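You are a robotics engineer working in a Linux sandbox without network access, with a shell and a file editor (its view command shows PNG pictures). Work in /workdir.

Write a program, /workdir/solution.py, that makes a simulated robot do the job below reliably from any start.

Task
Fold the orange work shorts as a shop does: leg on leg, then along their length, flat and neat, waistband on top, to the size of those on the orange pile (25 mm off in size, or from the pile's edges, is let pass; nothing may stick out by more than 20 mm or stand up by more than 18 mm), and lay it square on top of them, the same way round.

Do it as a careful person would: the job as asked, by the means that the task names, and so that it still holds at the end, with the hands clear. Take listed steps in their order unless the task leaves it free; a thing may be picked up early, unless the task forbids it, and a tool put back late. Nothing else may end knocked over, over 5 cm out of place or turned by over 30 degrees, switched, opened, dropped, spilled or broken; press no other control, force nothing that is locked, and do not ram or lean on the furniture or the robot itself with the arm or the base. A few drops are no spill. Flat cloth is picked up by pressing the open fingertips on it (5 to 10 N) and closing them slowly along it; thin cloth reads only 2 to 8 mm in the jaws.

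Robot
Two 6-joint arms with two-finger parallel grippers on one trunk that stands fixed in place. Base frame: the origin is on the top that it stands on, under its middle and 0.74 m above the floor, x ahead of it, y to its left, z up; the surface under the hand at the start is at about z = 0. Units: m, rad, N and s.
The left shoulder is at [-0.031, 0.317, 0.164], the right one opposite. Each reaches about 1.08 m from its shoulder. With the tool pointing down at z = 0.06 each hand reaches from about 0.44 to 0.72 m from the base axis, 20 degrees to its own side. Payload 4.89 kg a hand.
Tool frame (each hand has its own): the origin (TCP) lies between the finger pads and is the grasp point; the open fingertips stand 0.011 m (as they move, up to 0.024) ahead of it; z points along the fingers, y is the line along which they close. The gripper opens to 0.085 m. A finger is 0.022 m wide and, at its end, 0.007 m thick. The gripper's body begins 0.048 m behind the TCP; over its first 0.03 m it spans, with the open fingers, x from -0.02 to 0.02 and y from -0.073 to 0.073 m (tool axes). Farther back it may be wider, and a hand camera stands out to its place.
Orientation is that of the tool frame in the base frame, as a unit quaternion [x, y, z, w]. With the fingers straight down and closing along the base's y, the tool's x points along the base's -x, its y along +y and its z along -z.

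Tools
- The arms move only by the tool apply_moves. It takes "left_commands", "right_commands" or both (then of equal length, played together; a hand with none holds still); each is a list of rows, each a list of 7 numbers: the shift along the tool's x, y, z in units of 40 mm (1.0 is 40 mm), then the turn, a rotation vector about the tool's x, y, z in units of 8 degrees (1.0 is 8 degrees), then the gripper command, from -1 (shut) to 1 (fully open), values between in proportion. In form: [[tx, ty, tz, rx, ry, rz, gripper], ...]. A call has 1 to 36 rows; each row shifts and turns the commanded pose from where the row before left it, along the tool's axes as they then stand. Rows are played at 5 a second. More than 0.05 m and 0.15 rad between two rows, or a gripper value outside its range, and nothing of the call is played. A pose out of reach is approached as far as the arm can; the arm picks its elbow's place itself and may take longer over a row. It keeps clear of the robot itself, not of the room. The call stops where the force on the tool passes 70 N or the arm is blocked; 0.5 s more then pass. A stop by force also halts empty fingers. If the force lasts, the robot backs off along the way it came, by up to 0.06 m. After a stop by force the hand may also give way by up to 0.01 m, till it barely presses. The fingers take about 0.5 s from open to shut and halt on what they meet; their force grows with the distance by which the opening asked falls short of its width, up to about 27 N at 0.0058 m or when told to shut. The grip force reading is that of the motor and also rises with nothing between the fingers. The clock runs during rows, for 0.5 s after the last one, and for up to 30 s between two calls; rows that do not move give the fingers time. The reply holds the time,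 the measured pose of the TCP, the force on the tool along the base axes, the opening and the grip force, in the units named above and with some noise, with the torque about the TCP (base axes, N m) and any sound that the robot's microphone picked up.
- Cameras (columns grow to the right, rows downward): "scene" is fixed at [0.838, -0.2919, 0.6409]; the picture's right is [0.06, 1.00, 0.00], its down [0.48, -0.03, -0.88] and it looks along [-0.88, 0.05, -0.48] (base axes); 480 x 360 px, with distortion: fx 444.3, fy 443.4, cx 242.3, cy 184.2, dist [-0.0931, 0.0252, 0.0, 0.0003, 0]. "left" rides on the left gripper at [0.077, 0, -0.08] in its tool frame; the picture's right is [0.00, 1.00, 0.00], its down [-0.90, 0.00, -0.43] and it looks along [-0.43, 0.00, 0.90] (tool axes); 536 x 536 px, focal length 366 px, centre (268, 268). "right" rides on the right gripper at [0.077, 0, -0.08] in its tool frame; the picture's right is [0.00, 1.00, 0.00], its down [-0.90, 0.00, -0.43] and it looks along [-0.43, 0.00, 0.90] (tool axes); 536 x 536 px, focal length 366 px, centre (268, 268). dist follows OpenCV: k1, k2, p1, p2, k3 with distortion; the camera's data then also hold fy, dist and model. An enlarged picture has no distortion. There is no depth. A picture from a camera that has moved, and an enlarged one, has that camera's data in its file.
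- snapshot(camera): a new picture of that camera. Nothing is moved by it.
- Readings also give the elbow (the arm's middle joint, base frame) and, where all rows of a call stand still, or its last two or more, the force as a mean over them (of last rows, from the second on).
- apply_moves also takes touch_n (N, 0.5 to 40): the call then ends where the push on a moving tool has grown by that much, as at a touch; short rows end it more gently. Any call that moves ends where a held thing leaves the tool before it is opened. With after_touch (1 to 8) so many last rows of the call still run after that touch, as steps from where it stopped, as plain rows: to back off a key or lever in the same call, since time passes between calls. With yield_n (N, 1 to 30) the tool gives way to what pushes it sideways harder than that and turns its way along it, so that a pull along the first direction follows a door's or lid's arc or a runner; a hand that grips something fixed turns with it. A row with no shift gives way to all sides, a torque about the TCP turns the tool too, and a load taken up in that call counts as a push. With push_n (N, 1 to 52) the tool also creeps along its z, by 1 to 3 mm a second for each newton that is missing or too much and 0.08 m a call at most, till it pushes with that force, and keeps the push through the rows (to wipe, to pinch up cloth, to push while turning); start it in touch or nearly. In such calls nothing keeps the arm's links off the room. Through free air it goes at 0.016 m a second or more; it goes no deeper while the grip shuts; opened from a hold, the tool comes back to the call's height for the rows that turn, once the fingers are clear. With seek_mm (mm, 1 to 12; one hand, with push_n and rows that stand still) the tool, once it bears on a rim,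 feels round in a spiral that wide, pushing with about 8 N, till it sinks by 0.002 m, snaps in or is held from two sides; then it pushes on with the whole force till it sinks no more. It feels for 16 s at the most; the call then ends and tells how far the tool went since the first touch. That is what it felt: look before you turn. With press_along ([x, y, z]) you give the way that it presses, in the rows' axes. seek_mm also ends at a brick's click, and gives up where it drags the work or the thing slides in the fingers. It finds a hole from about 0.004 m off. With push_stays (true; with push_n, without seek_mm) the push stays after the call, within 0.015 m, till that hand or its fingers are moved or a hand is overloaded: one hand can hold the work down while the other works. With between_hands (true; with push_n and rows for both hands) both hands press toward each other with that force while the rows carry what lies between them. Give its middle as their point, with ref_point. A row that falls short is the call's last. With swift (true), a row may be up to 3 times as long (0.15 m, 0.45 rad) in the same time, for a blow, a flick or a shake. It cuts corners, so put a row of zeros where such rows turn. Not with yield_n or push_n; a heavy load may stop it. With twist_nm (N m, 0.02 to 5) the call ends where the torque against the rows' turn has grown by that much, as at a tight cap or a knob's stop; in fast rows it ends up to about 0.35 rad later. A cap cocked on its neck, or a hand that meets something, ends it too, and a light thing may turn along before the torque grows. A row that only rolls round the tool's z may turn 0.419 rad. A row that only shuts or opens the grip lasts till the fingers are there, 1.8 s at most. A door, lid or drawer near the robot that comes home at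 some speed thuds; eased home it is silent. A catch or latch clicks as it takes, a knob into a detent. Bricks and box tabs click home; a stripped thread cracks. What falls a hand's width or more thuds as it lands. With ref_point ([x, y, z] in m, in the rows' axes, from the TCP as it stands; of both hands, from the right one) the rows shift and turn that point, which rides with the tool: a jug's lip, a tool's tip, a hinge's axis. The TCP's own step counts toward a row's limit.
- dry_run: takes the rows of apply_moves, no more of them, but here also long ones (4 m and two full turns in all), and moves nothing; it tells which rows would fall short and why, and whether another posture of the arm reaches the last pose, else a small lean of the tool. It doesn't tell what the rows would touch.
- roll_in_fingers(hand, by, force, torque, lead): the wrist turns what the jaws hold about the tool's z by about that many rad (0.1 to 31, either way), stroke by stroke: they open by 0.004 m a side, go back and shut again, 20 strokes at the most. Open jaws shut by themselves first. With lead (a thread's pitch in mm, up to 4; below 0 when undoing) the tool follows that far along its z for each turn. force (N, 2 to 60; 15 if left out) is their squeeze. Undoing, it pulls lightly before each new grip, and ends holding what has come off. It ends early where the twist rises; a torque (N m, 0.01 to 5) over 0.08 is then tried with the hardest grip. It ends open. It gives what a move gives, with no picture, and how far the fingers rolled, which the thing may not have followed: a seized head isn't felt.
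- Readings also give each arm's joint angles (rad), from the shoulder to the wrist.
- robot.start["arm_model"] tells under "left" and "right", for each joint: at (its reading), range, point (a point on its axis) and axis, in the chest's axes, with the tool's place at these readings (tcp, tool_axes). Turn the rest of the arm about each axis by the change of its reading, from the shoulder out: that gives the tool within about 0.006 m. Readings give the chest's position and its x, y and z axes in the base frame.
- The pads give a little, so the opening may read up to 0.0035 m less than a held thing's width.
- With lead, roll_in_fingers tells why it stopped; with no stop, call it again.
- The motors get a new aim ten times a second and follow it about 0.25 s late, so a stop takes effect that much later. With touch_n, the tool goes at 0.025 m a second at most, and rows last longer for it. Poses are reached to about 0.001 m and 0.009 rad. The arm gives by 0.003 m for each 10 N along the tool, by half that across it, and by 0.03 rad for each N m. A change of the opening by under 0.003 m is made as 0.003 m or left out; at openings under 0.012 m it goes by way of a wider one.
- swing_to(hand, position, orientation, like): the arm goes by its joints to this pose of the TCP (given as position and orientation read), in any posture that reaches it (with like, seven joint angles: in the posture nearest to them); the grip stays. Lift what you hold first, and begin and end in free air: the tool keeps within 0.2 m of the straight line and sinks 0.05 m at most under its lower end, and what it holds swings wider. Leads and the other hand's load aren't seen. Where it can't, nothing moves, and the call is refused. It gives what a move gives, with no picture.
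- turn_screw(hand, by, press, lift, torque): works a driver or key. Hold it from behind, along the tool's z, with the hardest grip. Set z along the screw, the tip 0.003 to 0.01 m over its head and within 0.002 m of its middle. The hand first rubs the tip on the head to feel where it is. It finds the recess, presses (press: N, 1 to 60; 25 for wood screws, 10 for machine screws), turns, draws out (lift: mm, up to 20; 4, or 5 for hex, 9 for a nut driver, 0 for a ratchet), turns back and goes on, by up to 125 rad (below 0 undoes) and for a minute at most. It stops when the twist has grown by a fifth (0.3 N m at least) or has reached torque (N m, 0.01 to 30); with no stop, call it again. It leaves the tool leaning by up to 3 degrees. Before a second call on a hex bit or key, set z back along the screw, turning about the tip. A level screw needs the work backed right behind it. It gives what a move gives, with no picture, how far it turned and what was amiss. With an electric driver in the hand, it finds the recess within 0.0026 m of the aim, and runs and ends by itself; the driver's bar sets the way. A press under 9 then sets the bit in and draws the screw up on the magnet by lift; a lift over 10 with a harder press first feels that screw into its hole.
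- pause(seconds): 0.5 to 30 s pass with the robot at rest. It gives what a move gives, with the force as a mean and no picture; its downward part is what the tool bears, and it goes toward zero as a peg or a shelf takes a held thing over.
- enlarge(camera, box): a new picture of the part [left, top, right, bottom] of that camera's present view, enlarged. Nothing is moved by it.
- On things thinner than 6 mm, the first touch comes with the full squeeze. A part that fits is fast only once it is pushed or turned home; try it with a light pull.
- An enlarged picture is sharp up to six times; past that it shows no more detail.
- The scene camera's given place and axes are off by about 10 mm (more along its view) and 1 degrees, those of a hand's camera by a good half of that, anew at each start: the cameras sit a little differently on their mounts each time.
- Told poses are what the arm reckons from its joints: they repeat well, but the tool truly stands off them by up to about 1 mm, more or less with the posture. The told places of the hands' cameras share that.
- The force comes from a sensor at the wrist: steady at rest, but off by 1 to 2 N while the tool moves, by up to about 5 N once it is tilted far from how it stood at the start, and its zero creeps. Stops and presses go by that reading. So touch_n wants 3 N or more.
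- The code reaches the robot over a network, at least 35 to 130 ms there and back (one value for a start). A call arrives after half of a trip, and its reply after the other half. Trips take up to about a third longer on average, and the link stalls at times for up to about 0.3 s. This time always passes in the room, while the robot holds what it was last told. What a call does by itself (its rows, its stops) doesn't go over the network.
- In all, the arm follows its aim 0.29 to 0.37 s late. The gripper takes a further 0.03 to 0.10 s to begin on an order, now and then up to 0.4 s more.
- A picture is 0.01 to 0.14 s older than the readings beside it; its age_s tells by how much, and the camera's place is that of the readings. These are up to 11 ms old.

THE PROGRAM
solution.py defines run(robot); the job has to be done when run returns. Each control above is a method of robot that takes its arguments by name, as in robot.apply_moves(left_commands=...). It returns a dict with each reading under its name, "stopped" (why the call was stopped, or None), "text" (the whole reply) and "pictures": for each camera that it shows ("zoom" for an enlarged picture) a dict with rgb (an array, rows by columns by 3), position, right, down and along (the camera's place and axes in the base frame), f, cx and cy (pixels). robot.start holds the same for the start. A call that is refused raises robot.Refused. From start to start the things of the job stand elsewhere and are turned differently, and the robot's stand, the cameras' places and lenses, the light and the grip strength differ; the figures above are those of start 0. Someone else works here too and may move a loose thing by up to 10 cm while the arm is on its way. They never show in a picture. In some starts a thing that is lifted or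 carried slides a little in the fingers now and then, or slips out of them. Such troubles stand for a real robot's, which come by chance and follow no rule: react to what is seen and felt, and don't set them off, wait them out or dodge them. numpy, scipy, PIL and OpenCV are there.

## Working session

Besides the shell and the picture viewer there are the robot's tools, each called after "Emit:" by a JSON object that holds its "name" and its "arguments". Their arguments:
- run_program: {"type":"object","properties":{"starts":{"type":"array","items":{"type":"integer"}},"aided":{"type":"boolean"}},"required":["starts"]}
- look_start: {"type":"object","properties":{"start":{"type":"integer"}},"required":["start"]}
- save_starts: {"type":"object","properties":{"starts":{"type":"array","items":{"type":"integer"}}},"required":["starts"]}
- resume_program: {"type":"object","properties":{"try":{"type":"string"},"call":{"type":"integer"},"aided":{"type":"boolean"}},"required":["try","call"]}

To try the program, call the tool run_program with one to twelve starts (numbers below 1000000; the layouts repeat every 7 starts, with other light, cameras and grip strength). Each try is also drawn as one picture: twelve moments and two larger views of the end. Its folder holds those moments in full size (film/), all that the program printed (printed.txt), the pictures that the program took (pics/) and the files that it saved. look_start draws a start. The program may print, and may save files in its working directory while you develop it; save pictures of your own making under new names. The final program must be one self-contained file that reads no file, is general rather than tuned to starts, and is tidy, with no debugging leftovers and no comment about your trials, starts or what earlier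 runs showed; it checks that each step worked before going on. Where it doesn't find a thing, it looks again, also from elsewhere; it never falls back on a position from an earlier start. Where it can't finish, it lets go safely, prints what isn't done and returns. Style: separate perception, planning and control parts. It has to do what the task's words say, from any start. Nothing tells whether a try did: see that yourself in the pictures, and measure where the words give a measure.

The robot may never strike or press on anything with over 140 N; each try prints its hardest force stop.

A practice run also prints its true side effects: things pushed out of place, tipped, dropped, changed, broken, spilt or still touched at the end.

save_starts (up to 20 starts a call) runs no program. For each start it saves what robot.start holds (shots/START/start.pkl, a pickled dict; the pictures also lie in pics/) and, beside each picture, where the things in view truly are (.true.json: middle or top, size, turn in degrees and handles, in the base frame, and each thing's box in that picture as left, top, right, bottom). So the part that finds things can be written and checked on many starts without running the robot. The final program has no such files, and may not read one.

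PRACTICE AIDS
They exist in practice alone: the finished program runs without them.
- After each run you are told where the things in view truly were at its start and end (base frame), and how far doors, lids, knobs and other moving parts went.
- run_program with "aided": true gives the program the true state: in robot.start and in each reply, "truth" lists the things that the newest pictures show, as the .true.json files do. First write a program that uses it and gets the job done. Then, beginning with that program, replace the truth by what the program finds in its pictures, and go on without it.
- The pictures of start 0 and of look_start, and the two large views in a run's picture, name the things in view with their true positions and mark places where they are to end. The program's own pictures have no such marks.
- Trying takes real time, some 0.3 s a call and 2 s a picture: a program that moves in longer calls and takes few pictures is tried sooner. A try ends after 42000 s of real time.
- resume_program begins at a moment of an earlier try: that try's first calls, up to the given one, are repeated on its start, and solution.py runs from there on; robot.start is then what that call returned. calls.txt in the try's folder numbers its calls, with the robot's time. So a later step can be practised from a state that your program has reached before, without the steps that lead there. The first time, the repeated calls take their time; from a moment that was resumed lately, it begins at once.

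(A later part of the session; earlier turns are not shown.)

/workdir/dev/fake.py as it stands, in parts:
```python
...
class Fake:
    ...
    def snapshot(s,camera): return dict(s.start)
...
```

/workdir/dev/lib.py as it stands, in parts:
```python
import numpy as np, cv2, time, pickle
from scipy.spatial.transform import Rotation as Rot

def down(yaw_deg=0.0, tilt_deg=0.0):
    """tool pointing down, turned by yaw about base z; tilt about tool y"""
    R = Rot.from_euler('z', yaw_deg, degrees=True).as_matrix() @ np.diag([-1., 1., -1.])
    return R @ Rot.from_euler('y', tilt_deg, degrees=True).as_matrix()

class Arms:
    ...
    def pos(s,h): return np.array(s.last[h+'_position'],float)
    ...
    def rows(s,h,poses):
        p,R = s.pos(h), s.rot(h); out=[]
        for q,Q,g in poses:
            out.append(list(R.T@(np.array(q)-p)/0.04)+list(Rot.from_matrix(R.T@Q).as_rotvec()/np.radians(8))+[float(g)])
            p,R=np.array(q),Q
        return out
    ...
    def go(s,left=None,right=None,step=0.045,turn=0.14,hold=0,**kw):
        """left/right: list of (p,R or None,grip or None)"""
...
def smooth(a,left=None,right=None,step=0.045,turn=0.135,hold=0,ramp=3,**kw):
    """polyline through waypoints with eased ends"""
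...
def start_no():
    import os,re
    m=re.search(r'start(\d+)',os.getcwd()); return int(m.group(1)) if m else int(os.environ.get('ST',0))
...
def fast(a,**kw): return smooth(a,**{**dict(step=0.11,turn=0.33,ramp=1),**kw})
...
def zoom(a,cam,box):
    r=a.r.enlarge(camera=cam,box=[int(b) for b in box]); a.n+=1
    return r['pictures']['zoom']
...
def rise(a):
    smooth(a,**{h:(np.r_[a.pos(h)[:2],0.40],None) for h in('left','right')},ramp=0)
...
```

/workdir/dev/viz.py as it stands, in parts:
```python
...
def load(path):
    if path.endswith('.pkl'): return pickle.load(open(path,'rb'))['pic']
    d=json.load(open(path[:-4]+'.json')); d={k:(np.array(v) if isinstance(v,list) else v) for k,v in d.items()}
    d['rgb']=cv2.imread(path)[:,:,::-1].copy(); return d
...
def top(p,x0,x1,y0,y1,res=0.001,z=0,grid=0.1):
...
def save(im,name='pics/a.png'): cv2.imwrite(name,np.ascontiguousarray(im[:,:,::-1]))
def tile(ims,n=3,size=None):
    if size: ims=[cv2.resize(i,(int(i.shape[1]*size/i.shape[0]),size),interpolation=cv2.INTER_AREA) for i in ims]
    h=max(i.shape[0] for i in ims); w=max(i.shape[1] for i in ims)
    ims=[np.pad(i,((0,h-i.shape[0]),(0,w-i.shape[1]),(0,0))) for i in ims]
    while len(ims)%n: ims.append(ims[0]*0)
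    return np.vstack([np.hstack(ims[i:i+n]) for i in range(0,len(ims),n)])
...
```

```bash
cd /workdir; cat dev/e3.py; cat dev/viz.py; cat dev/kin.py; cat dev/fake.py; cat /tmp/t.py
```

```text
def observer(free,dist=0.62,z=0.42):
    s=1 if free=='left' else -1
    return look(np.array([0.36,(dist-0.2)*s,z]),(0.33,-0.2*s,0.38),(s,0,0))
def see(a,cam,z=False):
    r=a.r.snapshot(camera=cam); a.n+=1; a.last['truth']=r.get('truth'); p=r['pictures'][cam]
    print(f'[{a.n}] see {cam}',end=' '); tr(a)
    if z: zooms(a,cam,p)
    return p
def turn_holder(a,hold,yaw0,yaw1,hold_rows=2):
    n=int(abs(yaw1-yaw0)//100)+1; p=a.pos(hold)
    smooth(a,**{hold:[(p,down(y)) for y in np.linspace(yaw0,yaw1,n+1)[1:]]},turn=0.4,step=0.06,ramp=1,hold=hold_rows)
def air_grasp(a,hold,free,idx,yaw,tilt=63):
    s=1 if free=='left' else -1
    for it in range(2):
        t=shorts(a); w=np.array(t['own_corners'][idx]); c=np.array(t['centre'])
        az=np.degrees(np.arctan2(*(w-c)[1::-1])); d=(90*s-az+180)%360-180
        print('corner',w,'radial',np.linalg.norm((w-c)[:2]).round(3),'turn',round(d))
        if abs(d)<20: break
        lo,hi=(-150,185) if hold=='right' else (-185,150)
        new=min((yaw+d+k for k in(-360,0,360)),key=lambda y:(max(lo-y,y-hi,0),abs(y-yaw))); new=float(np.clip(new,lo,hi))
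        turn_holder(a,hold,yaw,new); yaw=new; see(a,free)
    t=shorts(a); w=np.array(t['own_corners'][idx]); up=np.array(t['neck'])-w; up/=np.linalg.norm(up)
    R=side(free,tilt); g=w+0.02*up
    mid(a,**{free:(g-0.13*R[:,2],R,G(0.075))},hold=1); see(a,free)
    t=shorts(a); w=np.array(t['own_corners'][idx]); g=w+0.02*up+0.010*R[:,2]
    rows=[(g-d*R[:,2],R,G(0.075)) for d in(0.09,0.05,0.015,0,0)]+[(g,R,G(0.04)),(g,R,-1)]
    a.play(**{free:rows}); see(a,free)
    return yaw
def run(robot):
    a=Arms(robot); k=start_no()%12
    xy,z=[((0.20,-0.18),0),((0.16,-0.17),0.005),((0.10,-0.14),0.035),((0.215,-0.182),0),((0.14,-0.11),0.02),((0.18,-0.22),0.0)][k%6]
    rise(a)
    fast(a,left=[((0.40,0.15,0.42),side('left',10,0,45)),((0.38,0.3,0.4),side('left',40))],right=[((0.38,-0.3,0.40),down(45)),((*xy,0.3),down(90))])
    grab(a,'right',xy,down(90),z=z,above=0.15,n=2)
    mid(a,right=[((0.25,-0.16,0.35),None),((0.33,-0.2,0.67),None)],left=[((0.38,0.3,0.4),side('left',50)),observer('left')],hold=2)
    see(a,'left',k<2)
    t=shorts(a); W=np.array(t['own_corners'])[2:]; i=2+int(np.argmin(W[:,2]))
    air_grasp(a,'right','left',i,90)
    if a.last['left_finger_gap']<0.001: return
    p=a.pos('left')
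    mid(a,left=((0.33,0.02,0.55),side('left',40)),right=((0.33,-0.17,0.47),down(90)) if abs(yaw_of(a.rot('right'))-90)<170 else ((0.33,-0.17,0.47),None))
    jaws(a,right=0.085)
    mid(a,left=[((0.33,0.1,0.62),side('left',20)),((0.33,0.2,0.67),down(-90))],right=[((0.36,-0.33,0.5),side('right',40)),observer('right')],hold=2)
    see(a,'right',True); yaw=-90
    if k%2:
        for y in (0,90):
            turn_holder(a,'left',yaw,y); yaw=y; see(a,'right',k<6)
    air_grasp(a,'left','right',5-i,yaw)
    if a.last['right_finger_gap']<0.001: return
    y=yaw_of(a.rot('left'))
    if y>150: y-=360
    mid(a,left=[((0.36,0.18,0.62),down((y-90)/2)),((0.40,0.17,0.58),down(-90))],right=[((0.36,-0.06,0.42),side('right',45)),((0.40,-0.17,0.58),down(90))],hold=2)
    see(a,'scene'); see(a,'left'); see(a,'right')
    def both(x,z,t,w=0.175): 
        T=Rot.from_euler('y',-t,degrees=True).as_matrix()
        return dict(left=((x,w,z),T@down(-90)),right=((x,-w,z),T@down(90)))
    way=[both(0.50,0.55,0),both(0.50,0.47,0),both(0.40,0.30,10),both(0.25,0.13,20),both(0.17,0.05,30),both(0.135,0.035,35)]
    smooth(a,left=[w['left'] for w in way],right=[w['right'] for w in way])
    see(a,'scene')
    jaws(a,left=0.04,right=0.04)
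    way=[both(0.11,0.07,35),both(0.16,0.3,10,0.19)]
    mid(a,left=[w['left'] for w in way],right=[w['right'] for w in way])
    fast(a,left=[((0.3,0.2,0.4),down(-45)),look((0.33,0.0,0.62),(0.32,0,0),(0,1,0))],right=[((0.3,-0.3,0.35),down(45)),((0.38,-0.5,0.36),down(0))])
    see(a,'left',True)
import numpy as np, cv2, pickle, json, sys, os
def load(path):
    if path.endswith('.pkl'): return pickle.load(open(path,'rb'))['pic']
    d=json.load(open(path[:-4]+'.json')); d={k:(np.array(v) if isinstance(v,list) else v) for k,v in d.items()}
    d['rgb']=cv2.imread(path)[:,:,::-1].copy(); return d
def project(p,P):
    d=np.asarray(P,float)-np.array(p['position']); z=d@np.array(p['along']); x=d@np.array(p['right'])/z; y=d@np.array(p['down'])/z
    if p.get('dist') is not None:
        k1,k2,p1,p2,k3=p['dist']; r=x*x+y*y; f=1+k1*r+k2*r*r+k3*r**3
        x,y=x*f+2*p1*x*y+p2*(r+2*x*x), y*f+p1*(r+2*y*y)+2*p2*x*y
    u=p['cx']+p['f']*x; v=p['cy']+p.get('fy',p['f'])*y
    return np.stack([np.where(z>0,u,-1e4),np.where(z>0,v,-1e4)],-1)
def ray(p,uv):
    uv=np.asarray(uv,float); x=(uv[...,0]-p['cx'])/p['f']; y=(uv[...,1]-p['cy'])/p.get('fy',p['f'])
    if p.get('dist') is not None:
        q=cv2.undistortPoints(np.stack([x,y],-1).reshape(-1,1,2),np.eye(3),np.array(p['dist'],float)).reshape(x.shape+(2,)); x,y=q[...,0],q[...,1]
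    return x[...,None]*p['right']+y[...,None]*p['down']+p['along']
def onplane(p,uv,z=0):
    r=ray(p,uv); return p['position']+r*((z-p['position'][2])/r[...,2])[...,None]
def top(p,x0,x1,y0,y1,res=0.001,z=0,grid=0.1):
    xs=np.arange(x0,x1,res); ys=np.arange(y0,y1,res); Y,X=np.meshgrid(ys,xs)
    uv=project(p,np.stack([X,Y,X*0+z],-1)).astype(np.float32)
    im=cv2.remap(p['rgb'],uv[...,0],uv[...,1],cv2.INTER_CUBIC)
    if grid:
        for x in np.arange(np.ceil(x0/grid-1e-6),x1/grid)*grid:
            r=int(round((x-x0)/res)); im[r:r+1,::4]=(0,255,255); cv2.putText(im,f'{x:.2f}',(2,r-2),0,0.4,(255,255,0),1)
        for y in np.arange(np.ceil(y0/grid-1e-6),y1/grid)*grid:
            c=int(round((y-y0)/res)); im[::4,c:c+1]=(0,255,255); cv2.putText(im,f'{y:.2f}',(c+2,12),0,0.4,(255,255,0),1)
    return im
def save(im,name='pics/a.png'): cv2.imwrite(name,np.ascontiguousarray(im[:,:,::-1]))
def tile(ims,n=3,size=None):
    if size: ims=[cv2.resize(i,(int(i.shape[1]*size/i.shape[0]),size),interpolation=cv2.INTER_AREA) for i in ims]
    h=max(i.shape[0] for i in ims); w=max(i.shape[1] for i in ims)
    ims=[np.pad(i,((0,h-i.shape[0]),(0,w-i.shape[1]),(0,0))) for i in ims]
    while len(ims)%n: ims.append(ims[0]*0)
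    return np.vstack([np.hstack(ims[i:i+n]) for i in range(0,len(ims),n)])
if __name__=='__main__':
    import glob
    d=sys.argv[1]; fs=sorted(glob.glob(d+'/pics/*.png')); lo=int(sys.argv[2]) if len(sys.argv)>2 else 1; hi=int(sys.argv[3]) if len(sys.argv)>3 else 9999
    size=int(sys.argv[4]) if len(sys.argv)>4 else 400; n=int(sys.argv[5]) if len(sys.argv)>5 else 3
    ims=[]
    for f in fs:
        k=int(os.path.basename(f).split('_')[0])
        if lo<=k<=hi:
            im=cv2.imread(f)[:,:,::-1].copy(); im=cv2.resize(im,(size,int(im.shape[0]*size/im.shape[1])),interpolation=cv2.INTER_AREA); cv2.putText(im,os.path.basename(f)[:-4],(4,14),0,0.5,(255,255,0),1); ims.append(im)
    save(tile(ims,n))
class Chain:
    """Forward and inverse kinematics of one arm, from the robot's own arm model."""
    def __init__(s, start, hand):
        m=start['arm_model'][hand]; use=[0,1,3,4,5,6]
        C=np.array(start['chest axes'],float).T; o=np.array(start['chest position'],float)
        s.q0=np.array(m['at'])[use]; s.lim=np.array(m['range'])[use]
        s.pt=np.array(m['point'])[use]@C.T+o; s.ax=np.array(m['axis'])[use]@C.T
        s.ax/=np.linalg.norm(s.ax,axis=1)[:,None]
        s.tcp=C@m['tcp']+o; s.R0=Rot.from_matrix(C@np.array(m['tool_axes']).T).as_matrix()
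        s.K=[np.array([[0,-a[2],a[1]],[a[2],0,-a[0]],[-a[1],a[0],0]]) for a in s.ax]
    def fk(s,q):
        R=np.eye(3); t=np.zeros(3); P=[];A=[]
        for i in range(6):
            P.append(R@s.pt[i]+t); A.append(R@s.ax[i]); d=q[i]-s.q0[i]; K=s.K[i]
            r=np.eye(3)+np.sin(d)*K+(1-np.cos(d))*K@K
            t=t+R@(s.pt[i]-r@s.pt[i]); R=R@r
        return R@s.tcp+t, R@s.R0, np.array(P), np.array(A)
    def ik(s,p,R,q,n=30):
        q=np.array(q,float)
        for _ in range(n):
            x,Q,P,A=s.fk(q); e=np.r_[p-x,0.3*cv2.Rodrigues(R@Q.T)[0].ravel()]
            if np.linalg.norm(e)<3e-4: break
            J=np.vstack([np.cross(A,x-P).T,0.3*A.T])
            d=J.T@np.linalg.solve(J@J.T+1e-4*np.eye(6),e)
            q=np.clip(q+d*min(1,0.3/np.abs(d).max()),s.lim[:,0],s.lim[:,1])
        return q,np.linalg.norm(e)
    def balls(s,q):
        x,R,P,A=s.fk(q); out=[]
        def cap(a,b,r,n): out.extend(np.r_[a+(b-a)*t,r] for t in np.linspace(0,1,n))
        side=(P[1]-P[0])/np.linalg.norm(P[1]-P[0])
        cap(P[0]-[0,0,0.09],P[0],0.075,2); cap(P[0],P[1],0.075,3)
        cap(P[1],P[2],0.058,7); cap(P[2]+0.02*side,P[2]-0.131*side,0.065,3); cap(P[2]-0.131*side,P[3],0.048,8)
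        cap(P[3]-0.01*side,P[4],0.055,3); cap(P[4],P[5],0.055,3); cap(P[5]-0.01*R[:,2],x-0.13*R[:,2],0.052,3)
        for l in ([0,0,-0.1,0.04],[0.077,0,-0.09,0.03],[0,0.05,-0.05,0.025],[0,-0.05,-0.05,0.025]):
            out.append(np.r_[x+R@l[:3],l[3]])
        return np.array(out)
def joints(reading,h): return np.array(reading[h+'_joint angles'])[[0,1,3,4,5,6]]
def room_gap(B):
    B=B[5:]
    dx=np.maximum(0.58-B[:,0],B[:,0]-0.66).clip(0); dz=(B[:,2]-0.28).clip(0)
    return dict(wall=(np.hypot(dx,dz)-B[:,3]).min(), table=(B[:,2]-B[:,3]).min(), pole=(np.hypot(B[:,0]+0.01,B[:,1])-0.03-B[:,3]).min())
def pair_gap(B,C): return (np.linalg.norm(B[:,None,:3]-C[None,:,:3],axis=2)-B[:,None,3]-C[None,:,3]).min()
def self_gap(B): return pair_gap(B[:12],B[29:])
"""Kinematic stand-in for the robot: checks reach and clearance of a script without cloth."""
import sys,pickle,numpy as np,cv2
exec(open('/workdir/dev/lib.py').read()); exec(open('/workdir/dev/kin.py').read())
class Fake:
    class Refused(Exception): pass
    def __init__(s,start=0,reading=None):
        s.start=pickle.load(open(f'/workdir/shots/{start}/start.pkl','rb')); s.ch={h:Chain(s.start,h) for h in('left','right')}
        if reading: s.start.update(reading)
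        s.q={h:joints(s.start,h) for h in s.ch}; s.state=dict(s.start); s.t=0; s.truth=None
    def apply_moves(s,left_commands=None,right_commands=None,**kw):
        cmd={h:c for h,c in(('left',left_commands),('right',right_commands)) if c}; n=len(next(iter(cmd.values())))
        pose={h:s.ch[h].fk(s.q[h])[:2] for h in cmd}; worst={}
        for k in range(n):
            for h in cmd:
                r=np.array(cmd[h][k]); p,R=pose[h]; lim=3 if kw.get('swift') else 1
                assert np.linalg.norm(r[:3])*0.04<=0.05*lim and (np.linalg.norm(r[3:6])*np.radians(8)<=0.15*lim or np.abs(r[:5]).max()<1e-3),r
                pose[h]=(p+R@r[:3]*0.04,R@Rot.from_rotvec(r[3:6]*np.radians(8)).as_matrix())
                q,e=s.ch[h].ik(*pose[h],s.q[h]); dq=np.abs(q-s.q[h]).max(); s.q[h]=q
                B=s.ch[h].balls(q); g=room_gap(B); g['reach']=-e if e>0.002 else 1; g['self']=self_gap(B); g['dq']=0.35-dq if dq>0.35 else 1; g['sing']=abs(np.sin(q[4]))*0.15
                for a,b in g.items(): worst[h[0]+'.'+a]=min(worst.get(h[0]+'.'+a,(9,0)),(round(float(b),3),k))
                s.state[h+'_finger_gap']=round(0.0425*(r[6]+1),4)
            worst['pair']=min(worst.get('pair',(9,0)),(round(float(pair_gap(*(s.ch[h].balls(s.q[h]) for h in s.ch))),3),k))
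        bad={k:v for k,v in worst.items() if v[0]<0.02}
        for h in s.ch:
            p,R=s.ch[h].fk(s.q[h])[:2]; s.state[h+'_position']=p.round(4).tolist(); s.state[h+'_orientation']=Rot.from_matrix(R).as_quat().tolist()
            s.state[h+'_joint angles']=np.insert(s.q[h],2,0).round(3).tolist()
        print('   q',*(s.q[h].round(2) for h in cmd),'  !!!! '+str(bad) if bad else '')
        s.t+=n*0.2+0.5; s.state['time']=s.t; s.state['truth']=s.truth
        return dict(s.state)
    def snapshot(s,camera): return dict(s.start)
    def enlarge(s,camera,box): return dict(pictures=dict(zoom=s.start['pictures'][camera]))
    def pause(s,seconds): s.t+=seconds; return dict(s.state)
import sys,os
exec(open('/workdir/dev/fake.py').read()); exec(open(sys.argv[1]).read())
r=Fake(int(os.environ.get('ST',0)))
T=[dict(name='orange work shorts',centre=[0.33,0,0.4],own_corners=[[0,0,0],[0,0,0],[0.33,-0.12,0.36],[0.33,0.12,0.37]],neck=[0.33,0,0.9],lies_open=0,top_z=0)]
r.truth=T; r.start['truth']=T
_am=r.apply_moves
def am(**k):
    d=_am(**k)
    T[0]['centre'][1]=-0.2 if d['right_position'][2]>d['left_position'][2] else 0.2
    for h in('left','right'): d[h+'_finger_gap']=max(d[h+'_finger_gap'],0.003)
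    return d
r.apply_moves=am
run(r)
```

View /workdir/start0/pics/000_scene.png

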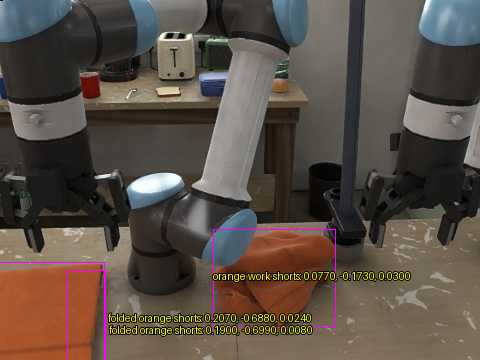

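```bash
cd /workdir; ls shots/0 shots/0/pics runs/006_start12 runs/006_start12/pics; cat shots/0/pics/000_scene.true.json; cat runs/006_start12/calls.txt | cut -c1-150 | head -70
```

```text
runs/006_start12:
calls.txt
film
film.png
pics
printed.txt
solution.py

runs/006_start12/pics:
000_left.json
000_left.png
000_right.json
000_right.png
000_scene.json
000_scene.png
007_left.json
007_left.png
008_zoom.json
008_zoom.png
009_zoom.json
009_zoom.png
010_zoom.json
010_zoom.png
013_left.json
013_left.png
015_left.json
015_left.png
018_left.json
018_left.png
023_right.json
023_right.png
024_zoom.json
024_zoom.png
025_zoom.json
025_zoom.png
026_zoom.json
026_zoom.png
028_right.json
028_right.png
030_right.json
030_right.png
033_right.json
033_right.png
035_scene.json
035_scene.png
036_left.json
036_left.png
037_right.json
037_right.png
039_scene.json
039_scene.png
044_left.json
044_left.png
045_zoom.json
045_zoom.png
046_zoom.json
046_zoom.png
047_zoom.json
047_zoom.png
048_zoom.json
048_zoom.png

shots/0:
pics
start.pkl

shots/0/pics:
000_left.json
000_left.png
000_left.true.json
000_right.json
000_right.png
000_right.true.json
000_scene.json
000_scene.png
000_scene.true.json
{"time_s": 0.0, "things": [{"name": "orange work shorts", "centre": [0.077, -0.173, 0.03], "corners": [[0.24, -0.182, 0.008], [0.088, -0.043, 0.066], [-0.082, -0.126, 0.011], [0.129, -0.305, 0.026]], "top_z": 0.094, "own_corners": [[0.02, -0.175, 0.001], [0.109, -0.068, 0.002], [0.053, -0.143, 0.029], [0.187, -0.122, 0.002]], "lies_open": 0.22, "neck": [0.156, -0.108, 0.002], "box": [213, 229, 335, 327]}, {"name": "folded orange shorts", "centre": [0.207, -0.688, 0.024], "size": [0.317, 0.278, 0.016], "yaw": -84.0, "tilt": 0, "foot_top_z": [0.016, 0.032], "box": [-7, 262, 104, 371]}, {"name": "folded orange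 shorts", "centre": [0.19, -0.699, 0.008], "size": [0.317, 0.278, 0.016], "yaw": -86.0, "tilt": 0, "foot_top_z": [-0.003, 0.018], "box": [67, 270, 105, 371]}]}1 1.4 s apply_moves
2 3.6 s apply_moves
3 4.9 s apply_moves
4 7.8 s apply_moves
5 11.2 s apply_moves
6 11.2 s snapshot
7 11.3 s enlarge
8 11.4 s enlarge
9 11.5 s enlarge
10 13.4 s apply_moves
11 13.5 s snapshot
12 15.8 s apply_moves
13 15.9 s snapshot
14 18.8 s apply_moves
15 18.9 s snapshot
16 20.8 s apply_moves
17 22.3 s apply_moves
18 24.8 s apply_moves
19 24.9 s snapshot
20 25.0 s enlarge
21 25.0 s enlarge
22 25.1 s enlarge
23 27.0 s apply_moves
24 27.1 s snapshot
25 29.3 s apply_moves
26 29.4 s snapshot
27 41.7 s apply_moves
28 41.8 s snapshot
29 44.5 s apply_moves
30 44.6 s snapshot
31 44.6 s snapshot
32 44.7 s snapshot
33 48.8 s apply_moves
34 48.9 s snapshot
35 51.0 s apply_moves
36 51.9 s apply_moves
37 54.0 s apply_moves
38 54.1 s snapshot
39 54.2 s enlarge
40 54.2 s enlarge
41 54.3 s enlarge
42 54.4 s enlarge
```

```bash
cd /workdir; cat > /tmp/a.py <<'E'
import sys; sys.path.insert(0,'dev')
from viz import *
ims=[]
for s in (12,13,18,19,20,21,22):
    import glob
    fs=sorted(glob.glob(f'runs/006_start{s}/pics/*_left.png'))
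    p=load(fs[-1]); ims.append(top(p,0.0,0.65,-0.4,0.4,res=0.002))
save(tile(ims,4))
E
python3 /tmp/a.py; ls pics; ls runs/005_start0/pics | grep png
```

```text
a.png
b.png
s0.png
s2.png
s3.png
000_left.png
000_right.png
000_scene.png
007_left.png
008_scene.png
011_left.png
015_left.png
021_right.png
022_scene.png
025_right.png
029_right.png
034_left.png
035_scene.png
038_left.png
```

View /workdir/pics/a.png

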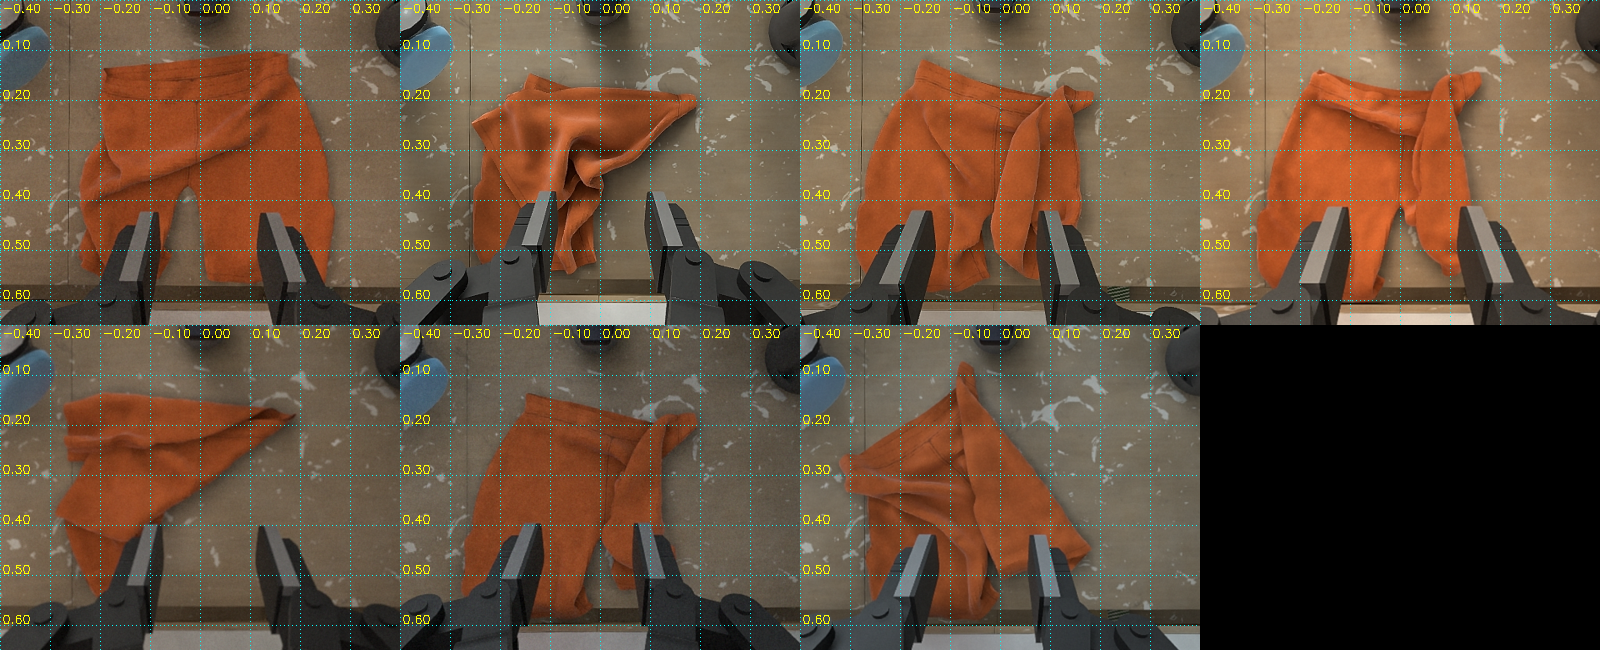

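```bash
cd /workdir; python3 - <<'E'
s=open('dev/lib.py').read()
s=s.replace("import numpy as np, cv2, time, pickle\n","import numpy as np, cv2, time, pickle\n_LOG=open('log.txt','a') if __import__('os').path.basename(__import__('os').getcwd())!='workdir' else None\n_print=print\ndef print(*a,**k):\n    k.pop('flush',None); _print(*a,file=_LOG,flush=True,**k)\n")
open('dev/lib.py','w').write(s)
E
cat > dev/e4.py <<'E'
def run(robot):
    a=Arms(robot); k=start_no(); print('wall',time.time())
    rise(a)
    fast(a,left=((0.40,0.45,0.42),down(-45)),right=((0.40,-0.45,0.42),down(45)))
    out=[]
    for h,s in (('right',1),('left',-1)):
      if (h=='right')!=(k==0): continue
      for yaw in (90,0,-90,180):
        for z in (0.015,0.3,0.62):
          for y in (-0.35,-0.28,-0.22,-0.15,-0.05,0.1,0.2,0.3):
            R=down(yaw*s); poses=[(np.array([0.45,y*s,0.42]),down((yaw+45)/2*s),1),(np.array([0.52,y*s,z]),R,1)]+[(np.array([x,y*s,z]),R,1) for x in np.arange(0.5,0.03,-0.02)]
            try: r=robot.dry_run(**{h+'_commands':a.rows(h,poses)})
            except robot.Refused as e: r=dict(text='REF '+str(e))
            out.append((h,yaw,z,y,{k:v for k,v in r.items() if k not in('pictures','truth')}))
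    pickle.dump(out,open('reach.pkl','wb')); print('wall',time.time())
E
cat dev/lib.py dev/e4.py > solution.py
```

```text
(no output)
```

Emit:
{"name": "run_program", "arguments": {"starts": [0]}}

```text
start 0: the program ran to its end; ended at 10 s after 98 calls; force stops 0; side effects: none; picture: runs/007_start0/film.png
truly, at the start (base frame, m): orange work shorts middle [0.077, -0.173, 0.03], its own corners (two of the hem, then the upper outer ends) [[0.02, -0.175, 0.001], [0.109, -0.068, 0.002], [0.053, -0.143, 0.029], [0.187, -0.122, 0.002]], the middle of its top edge [0.156, -0.108, 0.002], 22% lying open; folded orange shorts middle [0.207, -0.688, 0.024], turned -84.0 degrees; folded orange shorts middle [0.19, -0.699, 0.008], turned -86.0 degrees
truly, at the end (base frame, m): orange work shorts middle [0.077, -0.173, 0.03], its own corners (two of the hem, then the upper outer ends) [[0.02, -0.175, 0.001], [0.109, -0.068, 0.002], [0.053, -0.143, 0.029], [0.187, -0.122, 0.002]], the middle of its top edge [0.156, -0.108, 0.002], 22% lying open
```

Emit:
{"name": "run_program", "arguments": {"starts": [2]}}

```text
start 2: the program ran to its end; ended at 8 s after 98 calls; force stops 0; side effects: none; picture: runs/008_start2/film.png
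truly, at the start (base frame, m): orange work shorts middle [0.077, -0.173, 0.03], its own corners (two of the hem, then the upper outer ends) [[0.02, -0.175, 0.001], [0.109, -0.068, 0.002], [0.053, -0.143, 0.029], [0.187, -0.122, 0.002]], the middle of its top edge [0.156, -0.108, 0.002], 22% lying open
truly, at the end (base frame, m): orange work shorts middle [0.077, -0.173, 0.03], its own corners (two of the hem, then the upper outer ends) [[0.02, -0.175, 0.001], [0.109, -0.068, 0.002], [0.053, -0.143, 0.029], [0.187, -0.122, 0.002]], the middle of its top edge [0.156, -0.108, 0.002], 22% lying open
```

```bash
cd /workdir; grep wall runs/007_start0/log.txt runs/008_start2/log.txt; python3 - <<'E'
import pickle
o=pickle.load(open('runs/007_start0/reach.pkl','rb'))
print(o[0][4].keys())
for i in (0,3,9,20): print(o[i][:4], o[i][4]['text'][:900]); print()
E
```

```text
runs/007_start0/log.txt:wall 1798573474.850851
runs/007_start0/log.txt:wall 1798573551.96471
runs/008_start2/log.txt:wall 1798573593.5301619
runs/008_start2/log.txt:wall 1798573653.6788583
dict_keys(['stopped', 'text', 'right hand would fall short'])
('right', 90, 0.015, -0.35) right hand would fall short: row 13, 14, 15, 16, 17, 18, 19, 20, 21, 22, 23, 24, 25, 26 (row 13: the arm would meet the robot's body; short by 0.008 m and 0.0 rad; no clear posture reaches the last pose from here)

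('right', 90, 0.015, -0.15) every row is in reach

('right', 90, 0.3, -0.28) every row is in reach

('right', 90, 0.62, -0.05) right hand would fall short: row 2, 3, 4 (row 2: joint 3 at its end (1 is at the shoulder); short by 0.03 m and 0.052 rad; another posture of the arm reaches the last pose)
```

```bash
cd /workdir; python3 - <<'E'
import pickle,re,numpy as np
xs=np.r_[0.45,0.52,np.arange(0.5,0.03,-0.02)]
for f in ('runs/007_start0','runs/008_start2'):
    o=pickle.load(open(f+'/reach.pkl','rb')); cur=None
    for h,yaw,z,y,r in o:
        if (h,yaw,z)!=cur: cur=(h,yaw,z); print(f'\n{h} yaw{yaw:4d} z{z:5.2f}',end=' ')
        m=re.search(r'short: row ([\d, ]+)',r['text'])
        bad=set(int(v) for v in m.group(1).replace(',',' ').split()) if m else set()
        ok=[xs[i-1] for i in range(2,len(xs)+1) if i not in bad]
        print(f'| {y:5.2f}:', f'{min(ok):.2f}-{max(ok):.2f}' if ok else '   --    ',end='')
E
```

```text
right yaw  90 z 0.01 | -0.35: 0.32-0.52| -0.28: 0.28-0.52| -0.22: 0.22-0.52| -0.15: 0.04-0.52| -0.05: 0.10-0.52|  0.10: 0.04-0.52|  0.20: 0.22-0.52|  0.30: 0.26-0.50
right yaw  90 z 0.30 | -0.35: 0.20-0.52| -0.28: 0.04-0.52| -0.22: 0.04-0.52| -0.15: 0.04-0.52| -0.05: 0.04-0.52|  0.10: 0.08-0.52|  0.20: 0.14-0.52|  0.30: 0.18-0.48
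right yaw  90 z 0.62 | -0.35: 0.18-0.52| -0.28: 0.04-0.52| -0.22: 0.04-0.52| -0.15: 0.04-0.52| -0.05: 0.04-0.46|  0.10: 0.04-0.22|  0.20:    --    |  0.30:    --    
right yaw   0 z 0.01 | -0.35: 0.32-0.52| -0.28: 0.28-0.52| -0.22: 0.22-0.52| -0.15: 0.04-0.52| -0.05: 0.08-0.52|  0.10: 0.06-0.52|  0.20: 0.20-0.52|  0.30: 0.30-0.50
right yaw   0 z 0.30 | -0.35: 0.20-0.52| -0.28: 0.04-0.52| -0.22: 0.04-0.52| -0.15: 0.04-0.52| -0.05: 0.04-0.52|  0.10: 0.08-0.52|  0.20: 0.16-0.52|  0.30: 0.18-0.48
right yaw   0 z 0.62 | -0.35: 0.18-0.52| -0.28: 0.04-0.52| -0.22: 0.04-0.52| -0.15: 0.04-0.52| -0.05: 0.04-0.46|  0.10: 0.04-0.22|  0.20:    --    |  0.30:    --    
right yaw -90 z 0.01 | -0.35: 0.32-0.52| -0.28: 0.28-0.52| -0.22: 0.22-0.52| -0.15: 0.04-0.52| -0.05: 0.10-0.52|  0.10: 0.04-0.52|  0.20: 0.22-0.52|  0.30: 0.26-0.50
right yaw -90 z 0.30 | -0.35: 0.20-0.52| -0.28: 0.04-0.52| -0.22: 0.04-0.52| -0.15: 0.04-0.52| -0.05: 0.04-0.52|  0.10: 0.08-0.52|  0.20: 0.14-0.52|  0.30: 0.18-0.48
right yaw -90 z 0.62 | -0.35: 0.18-0.52| -0.28: 0.04-0.52| -0.22: 0.04-0.52| -0.15: 0.04-0.52| -0.05: 0.04-0.46|  0.10: 0.04-0.22|  0.20:    --    |  0.30:    --    
right yaw 180 z 0.01 | -0.35:    --    | -0.28:    --    | -0.22: 0.22-0.52| -0.15: 0.04-0.52| -0.05: 0.08-0.52|  0.10: 0.06-0.52|  0.20: 0.20-0.52|  0.30: 0.26-0.50
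right yaw 180 z 0.30 | -0.35:    --    | -0.28: 0.04-0.18| -0.22: 0.04-0.52| -0.15: 0.04-0.52| -0.05: 0.04-0.52|  0.10: 0.08-0.52|  0.20: 0.14-0.52|  0.30: 0.16-0.48
right yaw 180 z 0.62 | -0.35:    --    | -0.28: 0.04-0.16| -0.22: 0.04-0.52| -0.15: 0.04-0.52| -0.05: 0.04-0.46|  0.10: 0.04-0.22|  0.20:    --    |  0.30:    --    
left yaw  90 z 0.01 | -0.35: 0.32-0.52| -0.28: 0.28-0.52| -0.22: 0.22-0.52| -0.15: 0.04-0.52| -0.05: 0.10-0.52|  0.10: 0.06-0.52|  0.20: 0.22-0.52|  0.30: 0.26-0.50
left yaw  90 z 0.30 | -0.35: 0.20-0.52| -0.28: 0.04-0.52| -0.22: 0.04-0.52| -0.15: 0.04-0.52| -0.05: 0.04-0.52|  0.10: 0.08-0.52|  0.20: 0.14-0.52|  0.30: 0.18-0.48
left yaw  90 z 0.62 | -0.35: 0.18-0.52| -0.28: 0.04-0.52| -0.22: 0.04-0.52| -0.15: 0.04-0.52| -0.05: 0.04-0.46|  0.10: 0.04-0.22|  0.20:    --    |  0.30:    --    
left yaw   0 z 0.01 | -0.35: 0.32-0.52| -0.28: 0.28-0.52| -0.22: 0.22-0.52| -0.15: 0.04-0.52| -0.05: 0.08-0.52|  0.10: 0.06-0.52|  0.20: 0.20-0.52|  0.30: 0.30-0.50
left yaw   0 z 0.30 | -0.35: 0.20-0.52| -0.28: 0.04-0.52| -0.22: 0.04-0.52| -0.15: 0.04-0.52| -0.05: 0.04-0.52|  0.10: 0.08-0.52|  0.20: 0.18-0.52|  0.30: 0.18-0.48
left yaw   0 z 0.62 | -0.35: 0.18-0.52| -0.28: 0.04-0.52| -0.22: 0.04-0.52| -0.15: 0.04-0.52| -0.05: 0.04-0.46|  0.10: 0.04-0.22|  0.20:    --    |  0.30:    --    
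left yaw -90 z 0.01 | -0.35: 0.32-0.52| -0.28: 0.28-0.52| -0.22: 0.22-0.52| -0.15: 0.04-0.52| -0.05: 0.10-0.52|  0.10: 0.06-0.52|  0.20: 0.22-0.52|  0.30: 0.26-0.50
left yaw -90 z 0.30 | -0.35: 0.20-0.52| -0.28: 0.04-0.52| -0.22: 0.04-0.52| -0.15: 0.04-0.52| -0.05: 0.04-0.52|  0.10: 0.08-0.52|  0.20: 0.14-0.52|  0.30: 0.18-0.48
left yaw -90 z 0.62 | -0.35: 0.18-0.52| -0.28: 0.04-0.52| -0.22: 0.04-0.52| -0.15: 0.04-0.52| -0.05: 0.04-0.46|  0.10: 0.04-0.22|  0.20:    --    |  0.30:    --    
left yaw 180 z 0.01 | -0.35:    --    | -0.28:    --    | -0.22: 0.22-0.52| -0.15: 0.04-0.52| -0.05: 0.08-0.52|  0.10: 0.06-0.52|  0.20: 0.20-0.52|  0.30: 0.26-0.50
left yaw 180 z 0.30 | -0.35:    --    | -0.28: 0.04-0.18| -0.22: 0.04-0.52| -0.15: 0.04-0.52| -0.05: 0.04-0.52|  0.10: 0.08-0.52|  0.20: 0.14-0.52|  0.30: 0.16-0.48
left yaw 180 z 0.62 | -0.35:    --    | -0.28: 0.04-0.18| -0.22: 0.04-0.52| -0.15: 0.04-0.52| -0.05: 0.04-0.46|  0.10: 0.04-0.22|  0.20:    --    |  0.30:    --    
```

```bash
cd /workdir; cat > dev/e5.py <<'E'
def see(a,cam):
    r=a.r.snapshot(camera=cam); a.n+=1; a.last['truth']=r.get('truth'); return r['pictures'][cam]
def run(robot):
    a=Arms(robot); k=start_no()
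    rise(a)
    def both(l,r):
        fast(a,left=l,right=r,hold=1); see(a,'left'); see(a,'right')
    both([((0.36,0.15,0.50),down(-45)),((0.33,0.22,0.52),down(-90))],[((0.36,-0.30,0.50),down(45)),((0.33,-0.22,0.52),down(90))])
    both(((0.33,0.22,0.25),down(0)),((0.36,-0.22,0.25),down(0)))
    both(((0.33,0.15,0.30),down(90)),((0.36,-0.15,0.30),down(-90)))
    both(((0.36,0.6,0.50),down(90)),[((0.25,-0.62,0.50),down(-90))])
    p=see(a,'right')
    for u in (60,200,340):
        for v in (30,170): zoom(a,'right',(u,v,u+160,v+160))
    both(((0.40,0.3,0.30),down(0,20)),[((0.30,-0.69,0.40),down(-180))])
    fast(a,left=((0.40,0.2,0.08),down(0)),right=[((0.42,-0.55,0.25),down(-90)),][0])
    smooth(a,left=((0.40,0.2,0.035),None,-1),right=((0.44,-0.4,0.05),None,-1))
    for h in('left','right'):
        a.go(**{h:(np.r_[a.pos(h)[:2],0.012],None)},step=0.01,touch_n=6); print(a.last['text'])
E
cat dev/lib.py dev/e5.py > solution.py; python3 /tmp/t.py /workdir/dev/e5.py 2>&1 | grep -v '^\[' | cut -c1-220 | head -30
```

```text
   q [0.72 0.15 1.27 1.42 1.57 0.72] [-0.6  -0.45  1.77  1.33  1.58 -0.6 ] 
   q [ 0.23 -0.32  1.37  1.05  1.57 -1.34] [ 0.23 -0.32  1.37  1.05  1.57 -1.34]   !!!! {'l.dq': (-0.122, 2)}
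   q [ 0.23 -0.44  2.15  1.72  1.57  0.23] [ 0.21 -0.36  2.11  1.75  1.57  0.21] 
   q [ 0.43 -0.32  1.96  1.64  1.57  2.  ] [ 0.39 -0.26  1.92  1.65  1.57  1.96]   !!!! {'l.dq': (-0.007, 1), 'r.dq': (-0.004, 1)}
   q [-0.93 -0.31  1.42  1.11  1.57  0.64] [-1.32 -0.48  1.51  1.03  1.57  0.25]   !!!! {'r.dq': (-0.098, 3)}
   q [-0.03 -0.16  1.79  1.28  1.58 -0.03] [-1.22 -0.36  1.72  1.37  1.57  1.92] 
   q [ 0.24 -0.01  2.33  2.32  1.57  0.24] [-0.7  -0.3   2.07  1.77  1.57  0.87] 
   q [0.24 0.1  2.38 2.48 1.57 0.24] [-0.31 -0.    2.43  2.43  1.57  1.26] 
   q [0.24 0.16 2.4  2.57 1.57 0.24] 
time: 0.0
left_position: [0.3853, -0.0461, 0.3131]
left_orientation: [0.0, 1.0, 0.0, 0.0]
left_force: [0.0, 0.0, 0.0]
left_moment: [0.0, 0.0, 0.0]
left_finger_gap: 0.0851
left_grasp_force: 0.2
left_joint angles: [0.723, 0.145, 0.0, 1.501, 1.646, 1.571, 0.723]
left_elbow: [0.1009, 0.3738, 0.585]
right_position: [0.3804, -0.4775, 0.3157]
right_orientation: [-0.002, 1.0, -0.003, 0.0]
right_force: [0.0, 0.0, 0.0]
right_moment: [0.0, 0.0, 0.0]
right_finger_gap: 0.0851
right_grasp_force: 0.1
right_joint angles: [-0.597, -0.478, 0.0, 2.007, 1.532, 1.576, -0.6]
right_elbow: [-0.0982, -0.304, 0.542]
chest position: [0.0001, 0.0001, 0.1639]
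chest axes: [[1.0, -0.0002, 0.0], [0.0002, 1.0, 0.0], [0.0, 0.0, 1.0]]
   q [-0.31  0.11  2.47  2.58  1.57  1.26] 
time: 0.0
```

Emit:
{"name": "run_program", "arguments": {"starts": [0,1,2,3,4,5,6], "aided": true}}

```text
start 0: the program ran to its end; ended at 22 s after 27 calls; force stops 0; side effects: none; picture: runs/009_start0/film.png
truly, at the start (base frame, m): orange work shorts middle [0.077, -0.173, 0.03], its own corners (two of the hem, then the upper outer ends) [[0.02, -0.175, 0.001], [0.109, -0.068, 0.002], [0.053, -0.143, 0.029], [0.187, -0.122, 0.002]], the middle of its top edge [0.156, -0.108, 0.002], 22% lying open; folded orange shorts middle [0.207, -0.688, 0.024], turned -84.0 degrees; folded orange shorts middle [0.19, -0.699, 0.008], turned -86.0 degrees
truly, at the end (base frame, m): orange work shorts middle [0.077, -0.173, 0.03], its own corners (two of the hem, then the upper outer ends) [[0.02, -0.175, 0.001], [0.109, -0.068, 0.002], [0.053, -0.143, 0.029], [0.187, -0.122, 0.002]], the middle of its top edge [0.156, -0.108, 0.002], 22% lying open; folded orange shorts middle [0.207, -0.688, 0.024], turned -84.0 degrees; folded orange shorts middle [0.19, -0.699, 0.008], turned -86.0 degrees

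start 1: the program ran to its end; ended at 22 s after 27 calls; force stops 0; side effects: none; picture: runs/009_start1/film.png
truly, at the start (base frame, m): orange work shorts middle [0.077, -0.173, 0.03], its own corners (two of the hem, then the upper outer ends) [[0.02, -0.175, 0.001], [0.109, -0.068, 0.002], [0.053, -0.143, 0.029], [0.187, -0.122, 0.002]], the middle of its top edge [0.156, -0.108, 0.002], 22% lying open
truly, at the end (base frame, m): orange work shorts middle [0.077, -0.173, 0.03], its own corners (two of the hem, then the upper outer ends) [[0.02, -0.175, 0.001], [0.109, -0.068, 0.002], [0.053, -0.143, 0.029], [0.187, -0.122, 0.002]], the middle of its top edge [0.156, -0.108, 0.002], 22% lying open

start 2: the program ran to its end; ended at 21 s after 27 calls; force stops 0; side effects: none; picture: runs/009_start2/film.png
truly, at the start (base frame, m): orange work shorts middle [0.077, -0.173, 0.03], its own corners (two of the hem, then the upper outer ends) [[0.02, -0.175, 0.001], [0.109, -0.068, 0.002], [0.053, -0.143, 0.029], [0.187, -0.122, 0.002]], the middle of its top edge [0.156, -0.108, 0.002], 22% lying open
truly, at the end (base frame, m): orange work shorts middle [0.077, -0.173, 0.03], its own corners (two of the hem, then the upper outer ends) [[0.02, -0.175, 0.001], [0.109, -0.068, 0.002], [0.053, -0.143, 0.029], [0.187, -0.122, 0.002]], the middle of its top edge [0.156, -0.108, 0.002], 22% lying open; folded orange shorts middle [0.135, -0.678, 0.024], turned -81.0 degrees; folded orange shorts middle [0.12, -0.688, 0.008], turned -84.0 degrees

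start 3: the program ran to its end; ended at 23 s after 27 calls; force stops 0; side effects: none; picture: runs/009_start3/film.png
truly, at the start (base frame, m): orange work shorts middle [0.077, -0.173, 0.03], its own corners (two of the hem, then the upper outer ends) [[0.02, -0.175, 0.001], [0.109, -0.068, 0.002], [0.053, -0.143, 0.029], [0.187, -0.122, 0.002]], the middle of its top edge [0.156, -0.108, 0.002], 22% lying open
truly, at the end (base frame, m): orange work shorts middle [0.077, -0.173, 0.03], its own corners (two of the hem, then the upper outer ends) [[0.02, -0.175, 0.001], [0.109, -0.068, 0.002], [0.053, -0.143, 0.029], [0.187, -0.122, 0.002]], the middle of its top edge [0.156, -0.108, 0.002], 22% lying open; folded orange shorts middle [0.109, -0.703, 0.024], turned -100.0 degrees

start 4: the program ran to its end; ended at 24 s after 27 calls; force stops 0; side effects: none; picture: runs/009_start4/film.png
truly, at the start (base frame, m): orange work shorts middle [0.077, -0.173, 0.03], its own corners (two of the hem, then the upper outer ends) [[0.02, -0.175, 0.001], [0.109, -0.068, 0.002], [0.053, -0.143, 0.029], [0.187, -0.122, 0.002]], the middle of its top edge [0.156, -0.108, 0.002], 22% lying open; folded orange shorts middle [0.206, -0.673, 0.024], turned -77.0 degrees; folded orange shorts middle [0.192, -0.682, 0.008], turned -79.0 degrees
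truly, at the end (base frame, m): orange work shorts middle [0.077, -0.173, 0.03], its own corners (two of the hem, then the upper outer ends) [[0.02, -0.175, 0.001], [0.109, -0.068, 0.002], [0.053, -0.143, 0.029], [0.187, -0.122, 0.002]], the middle of its top edge [0.156, -0.108, 0.002], 22% lying open

start 5: the program ran to its end; ended at 21 s after 27 calls; force stops 0; side effects: none; picture: runs/009_start5/film.png
truly, at the start (base frame, m): orange work shorts middle [0.077, -0.173, 0.03], its own corners (two of the hem, then the upper outer ends) [[0.02, -0.175, 0.001], [0.109, -0.068, 0.002], [0.053, -0.143, 0.029], [0.187, -0.122, 0.002]], the middle of its top edge [0.156, -0.108, 0.002], 22% lying open
truly, at the end (base frame, m): orange work shorts middle [0.077, -0.173, 0.03], its own corners (two of the hem, then the upper outer ends) [[0.02, -0.175, 0.001], [0.109, -0.068, 0.002], [0.053, -0.143, 0.029], [0.187, -0.122, 0.002]], the middle of its top edge [0.156, -0.108, 0.002], 22% lying open; folded orange shorts middle [0.132, -0.688, 0.024], turned -77.0 degrees; folded orange shorts middle [0.117, -0.696, 0.008], turned -79.0 degrees

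start 6: the program ran to its end; ended at 22 s after 27 calls; force stops 0; side effects: none; picture: runs/009_start6/film.png
truly, at the start (base frame, m): orange work shorts middle [0.077, -0.173, 0.03], its own corners (two of the hem, then the upper outer ends) [[0.02, -0.175, 0.001], [0.109, -0.068, 0.002], [0.053, -0.143, 0.029], [0.187, -0.122, 0.002]], the middle of its top edge [0.156, -0.108, 0.002], 22% lying open; folded orange shorts middle [0.077, -0.68, 0.024], turned -88.0 degrees
truly, at the end (base frame, m): orange work shorts middle [0.077, -0.173, 0.03], its own corners (two of the hem, then the upper outer ends) [[0.02, -0.175, 0.001], [0.109, -0.068, 0.002], [0.053, -0.143, 0.029], [0.187, -0.122, 0.002]], the middle of its top edge [0.156, -0.108, 0.002], 22% lying open
```

```bash
cd /workdir; for s in 0 1 2 3 4 5 6; do grep -h "left_position\|right_position\|stopped\|touch" runs/009_start$s/log.txt | tail -6 | tr '\n' ' ' | cut -c1-420; echo; done; python3 dev/viz.py runs/009_start3 1 99 330 5
```

```text
right_position: [0.4402, -0.3993, 0.0509] stopped in row 3 (left hand): the force on the tool changed by as much as was asked; the commanded pose now lies on the row's line, as far along as the tool got [27] t=21.5 real=8.5 | l [0.4, 0.2, 0.0241] F[-0.1, 0.2, 0.7] gap 0.0 | r [0.4406, -0.399, 0.0235] F[-0.3, 0.0, 0.6] gap 0.0 stopped in row 4 (right hand): the force on the tool changed by as much as was asked; the co

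right_position: [0.4394, -0.3995, 0.0501] stopped in row 3 (left hand): the force on the tool changed by as much as was asked; the commanded pose now lies on the row's line, as far along as the tool got [27] t=21.6 real=8.1 | l [0.4008, 0.2001, 0.0239] F[0.1, 0.2, 0.6] gap 0.0 | r [0.4397, -0.3996, 0.0238] F[-0.2, 0.2, 1.0] gap 0.0 stopped in row 4 (right hand): the force on the tool changed by as much as was asked; 

right_position: [0.4403, -0.3998, 0.0504] stopped in row 3 (left hand): the force on the tool changed by as much as was asked; the commanded pose now lies on the row's line, as far along as the tool got [27] t=20.7 real=8.4 | l [0.4008, 0.1992, 0.0237] F[0.5, 0.1, 0.3] gap 0.0 | r [0.4408, -0.3999, 0.0241] F[0.9, 0.3, 1.0] gap 0.0 stopped in row 4 (right hand): the force on the tool changed by as much as was asked; t

right_position: [0.4395, -0.3997, 0.0506] stopped in row 3 (left hand): the force on the tool changed by as much as was asked; the commanded pose now lies on the row's line, as far along as the tool got [27] t=23.2 real=8.0 | l [0.4003, 0.2, 0.0238] F[-0.3, 0.3, 1.0] gap 0.0 | r [0.4395, -0.3995, 0.0241] F[-1.1, -0.6, 0.8] gap 0.0 stopped in row 4 (right hand): the force on the tool changed by as much as was asked; t

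right_position: [0.4398, -0.4001, 0.0506] stopped in row 3 (left hand): the force on the tool changed by as much as was asked; the commanded pose now lies on the row's line, as far along as the tool got [27] t=23.7 real=9.3 | l [0.3998, 0.1994, 0.024] F[0.0, 0.0, 0.9] gap 0.0 | r [0.4396, -0.3997, 0.0237] F[-0.3, 0.2, 2.3] gap 0.0 stopped in row 4 (right hand): the force on the tool changed by as much as was asked; t

right_position: [0.4396, -0.3988, 0.0502] stopped in row 3 (left hand): the force on the tool changed by as much as was asked; the commanded pose now lies on the row's line, as far along as the tool got [27] t=21.1 real=9.0 | l [0.4009, 0.1999, 0.024] F[-0.1, 0.2, 0.6] gap 0.0 | r [0.44, -0.3992, 0.0234] F[0.3, -0.5, 0.4] gap 0.0 stopped in row 4 (right hand): the force on the tool changed by as much as was asked; th

right_position: [0.44, -0.3997, 0.0504] stopped in row 3 (left hand): the force on the tool changed by as much as was asked; the commanded pose now lies on the row's line, as far along as the tool got [27] t=21.6 real=7.7 | l [0.4007, 0.2001, 0.0239] F[0.6, 0.6, 0.9] gap 0.0 | r [0.4399, -0.3997, 0.0241] F[0.2, 0.0, 0.6] gap 0.0 stopped in row 4 (right hand): the force on the tool changed by as much as was asked; the
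```

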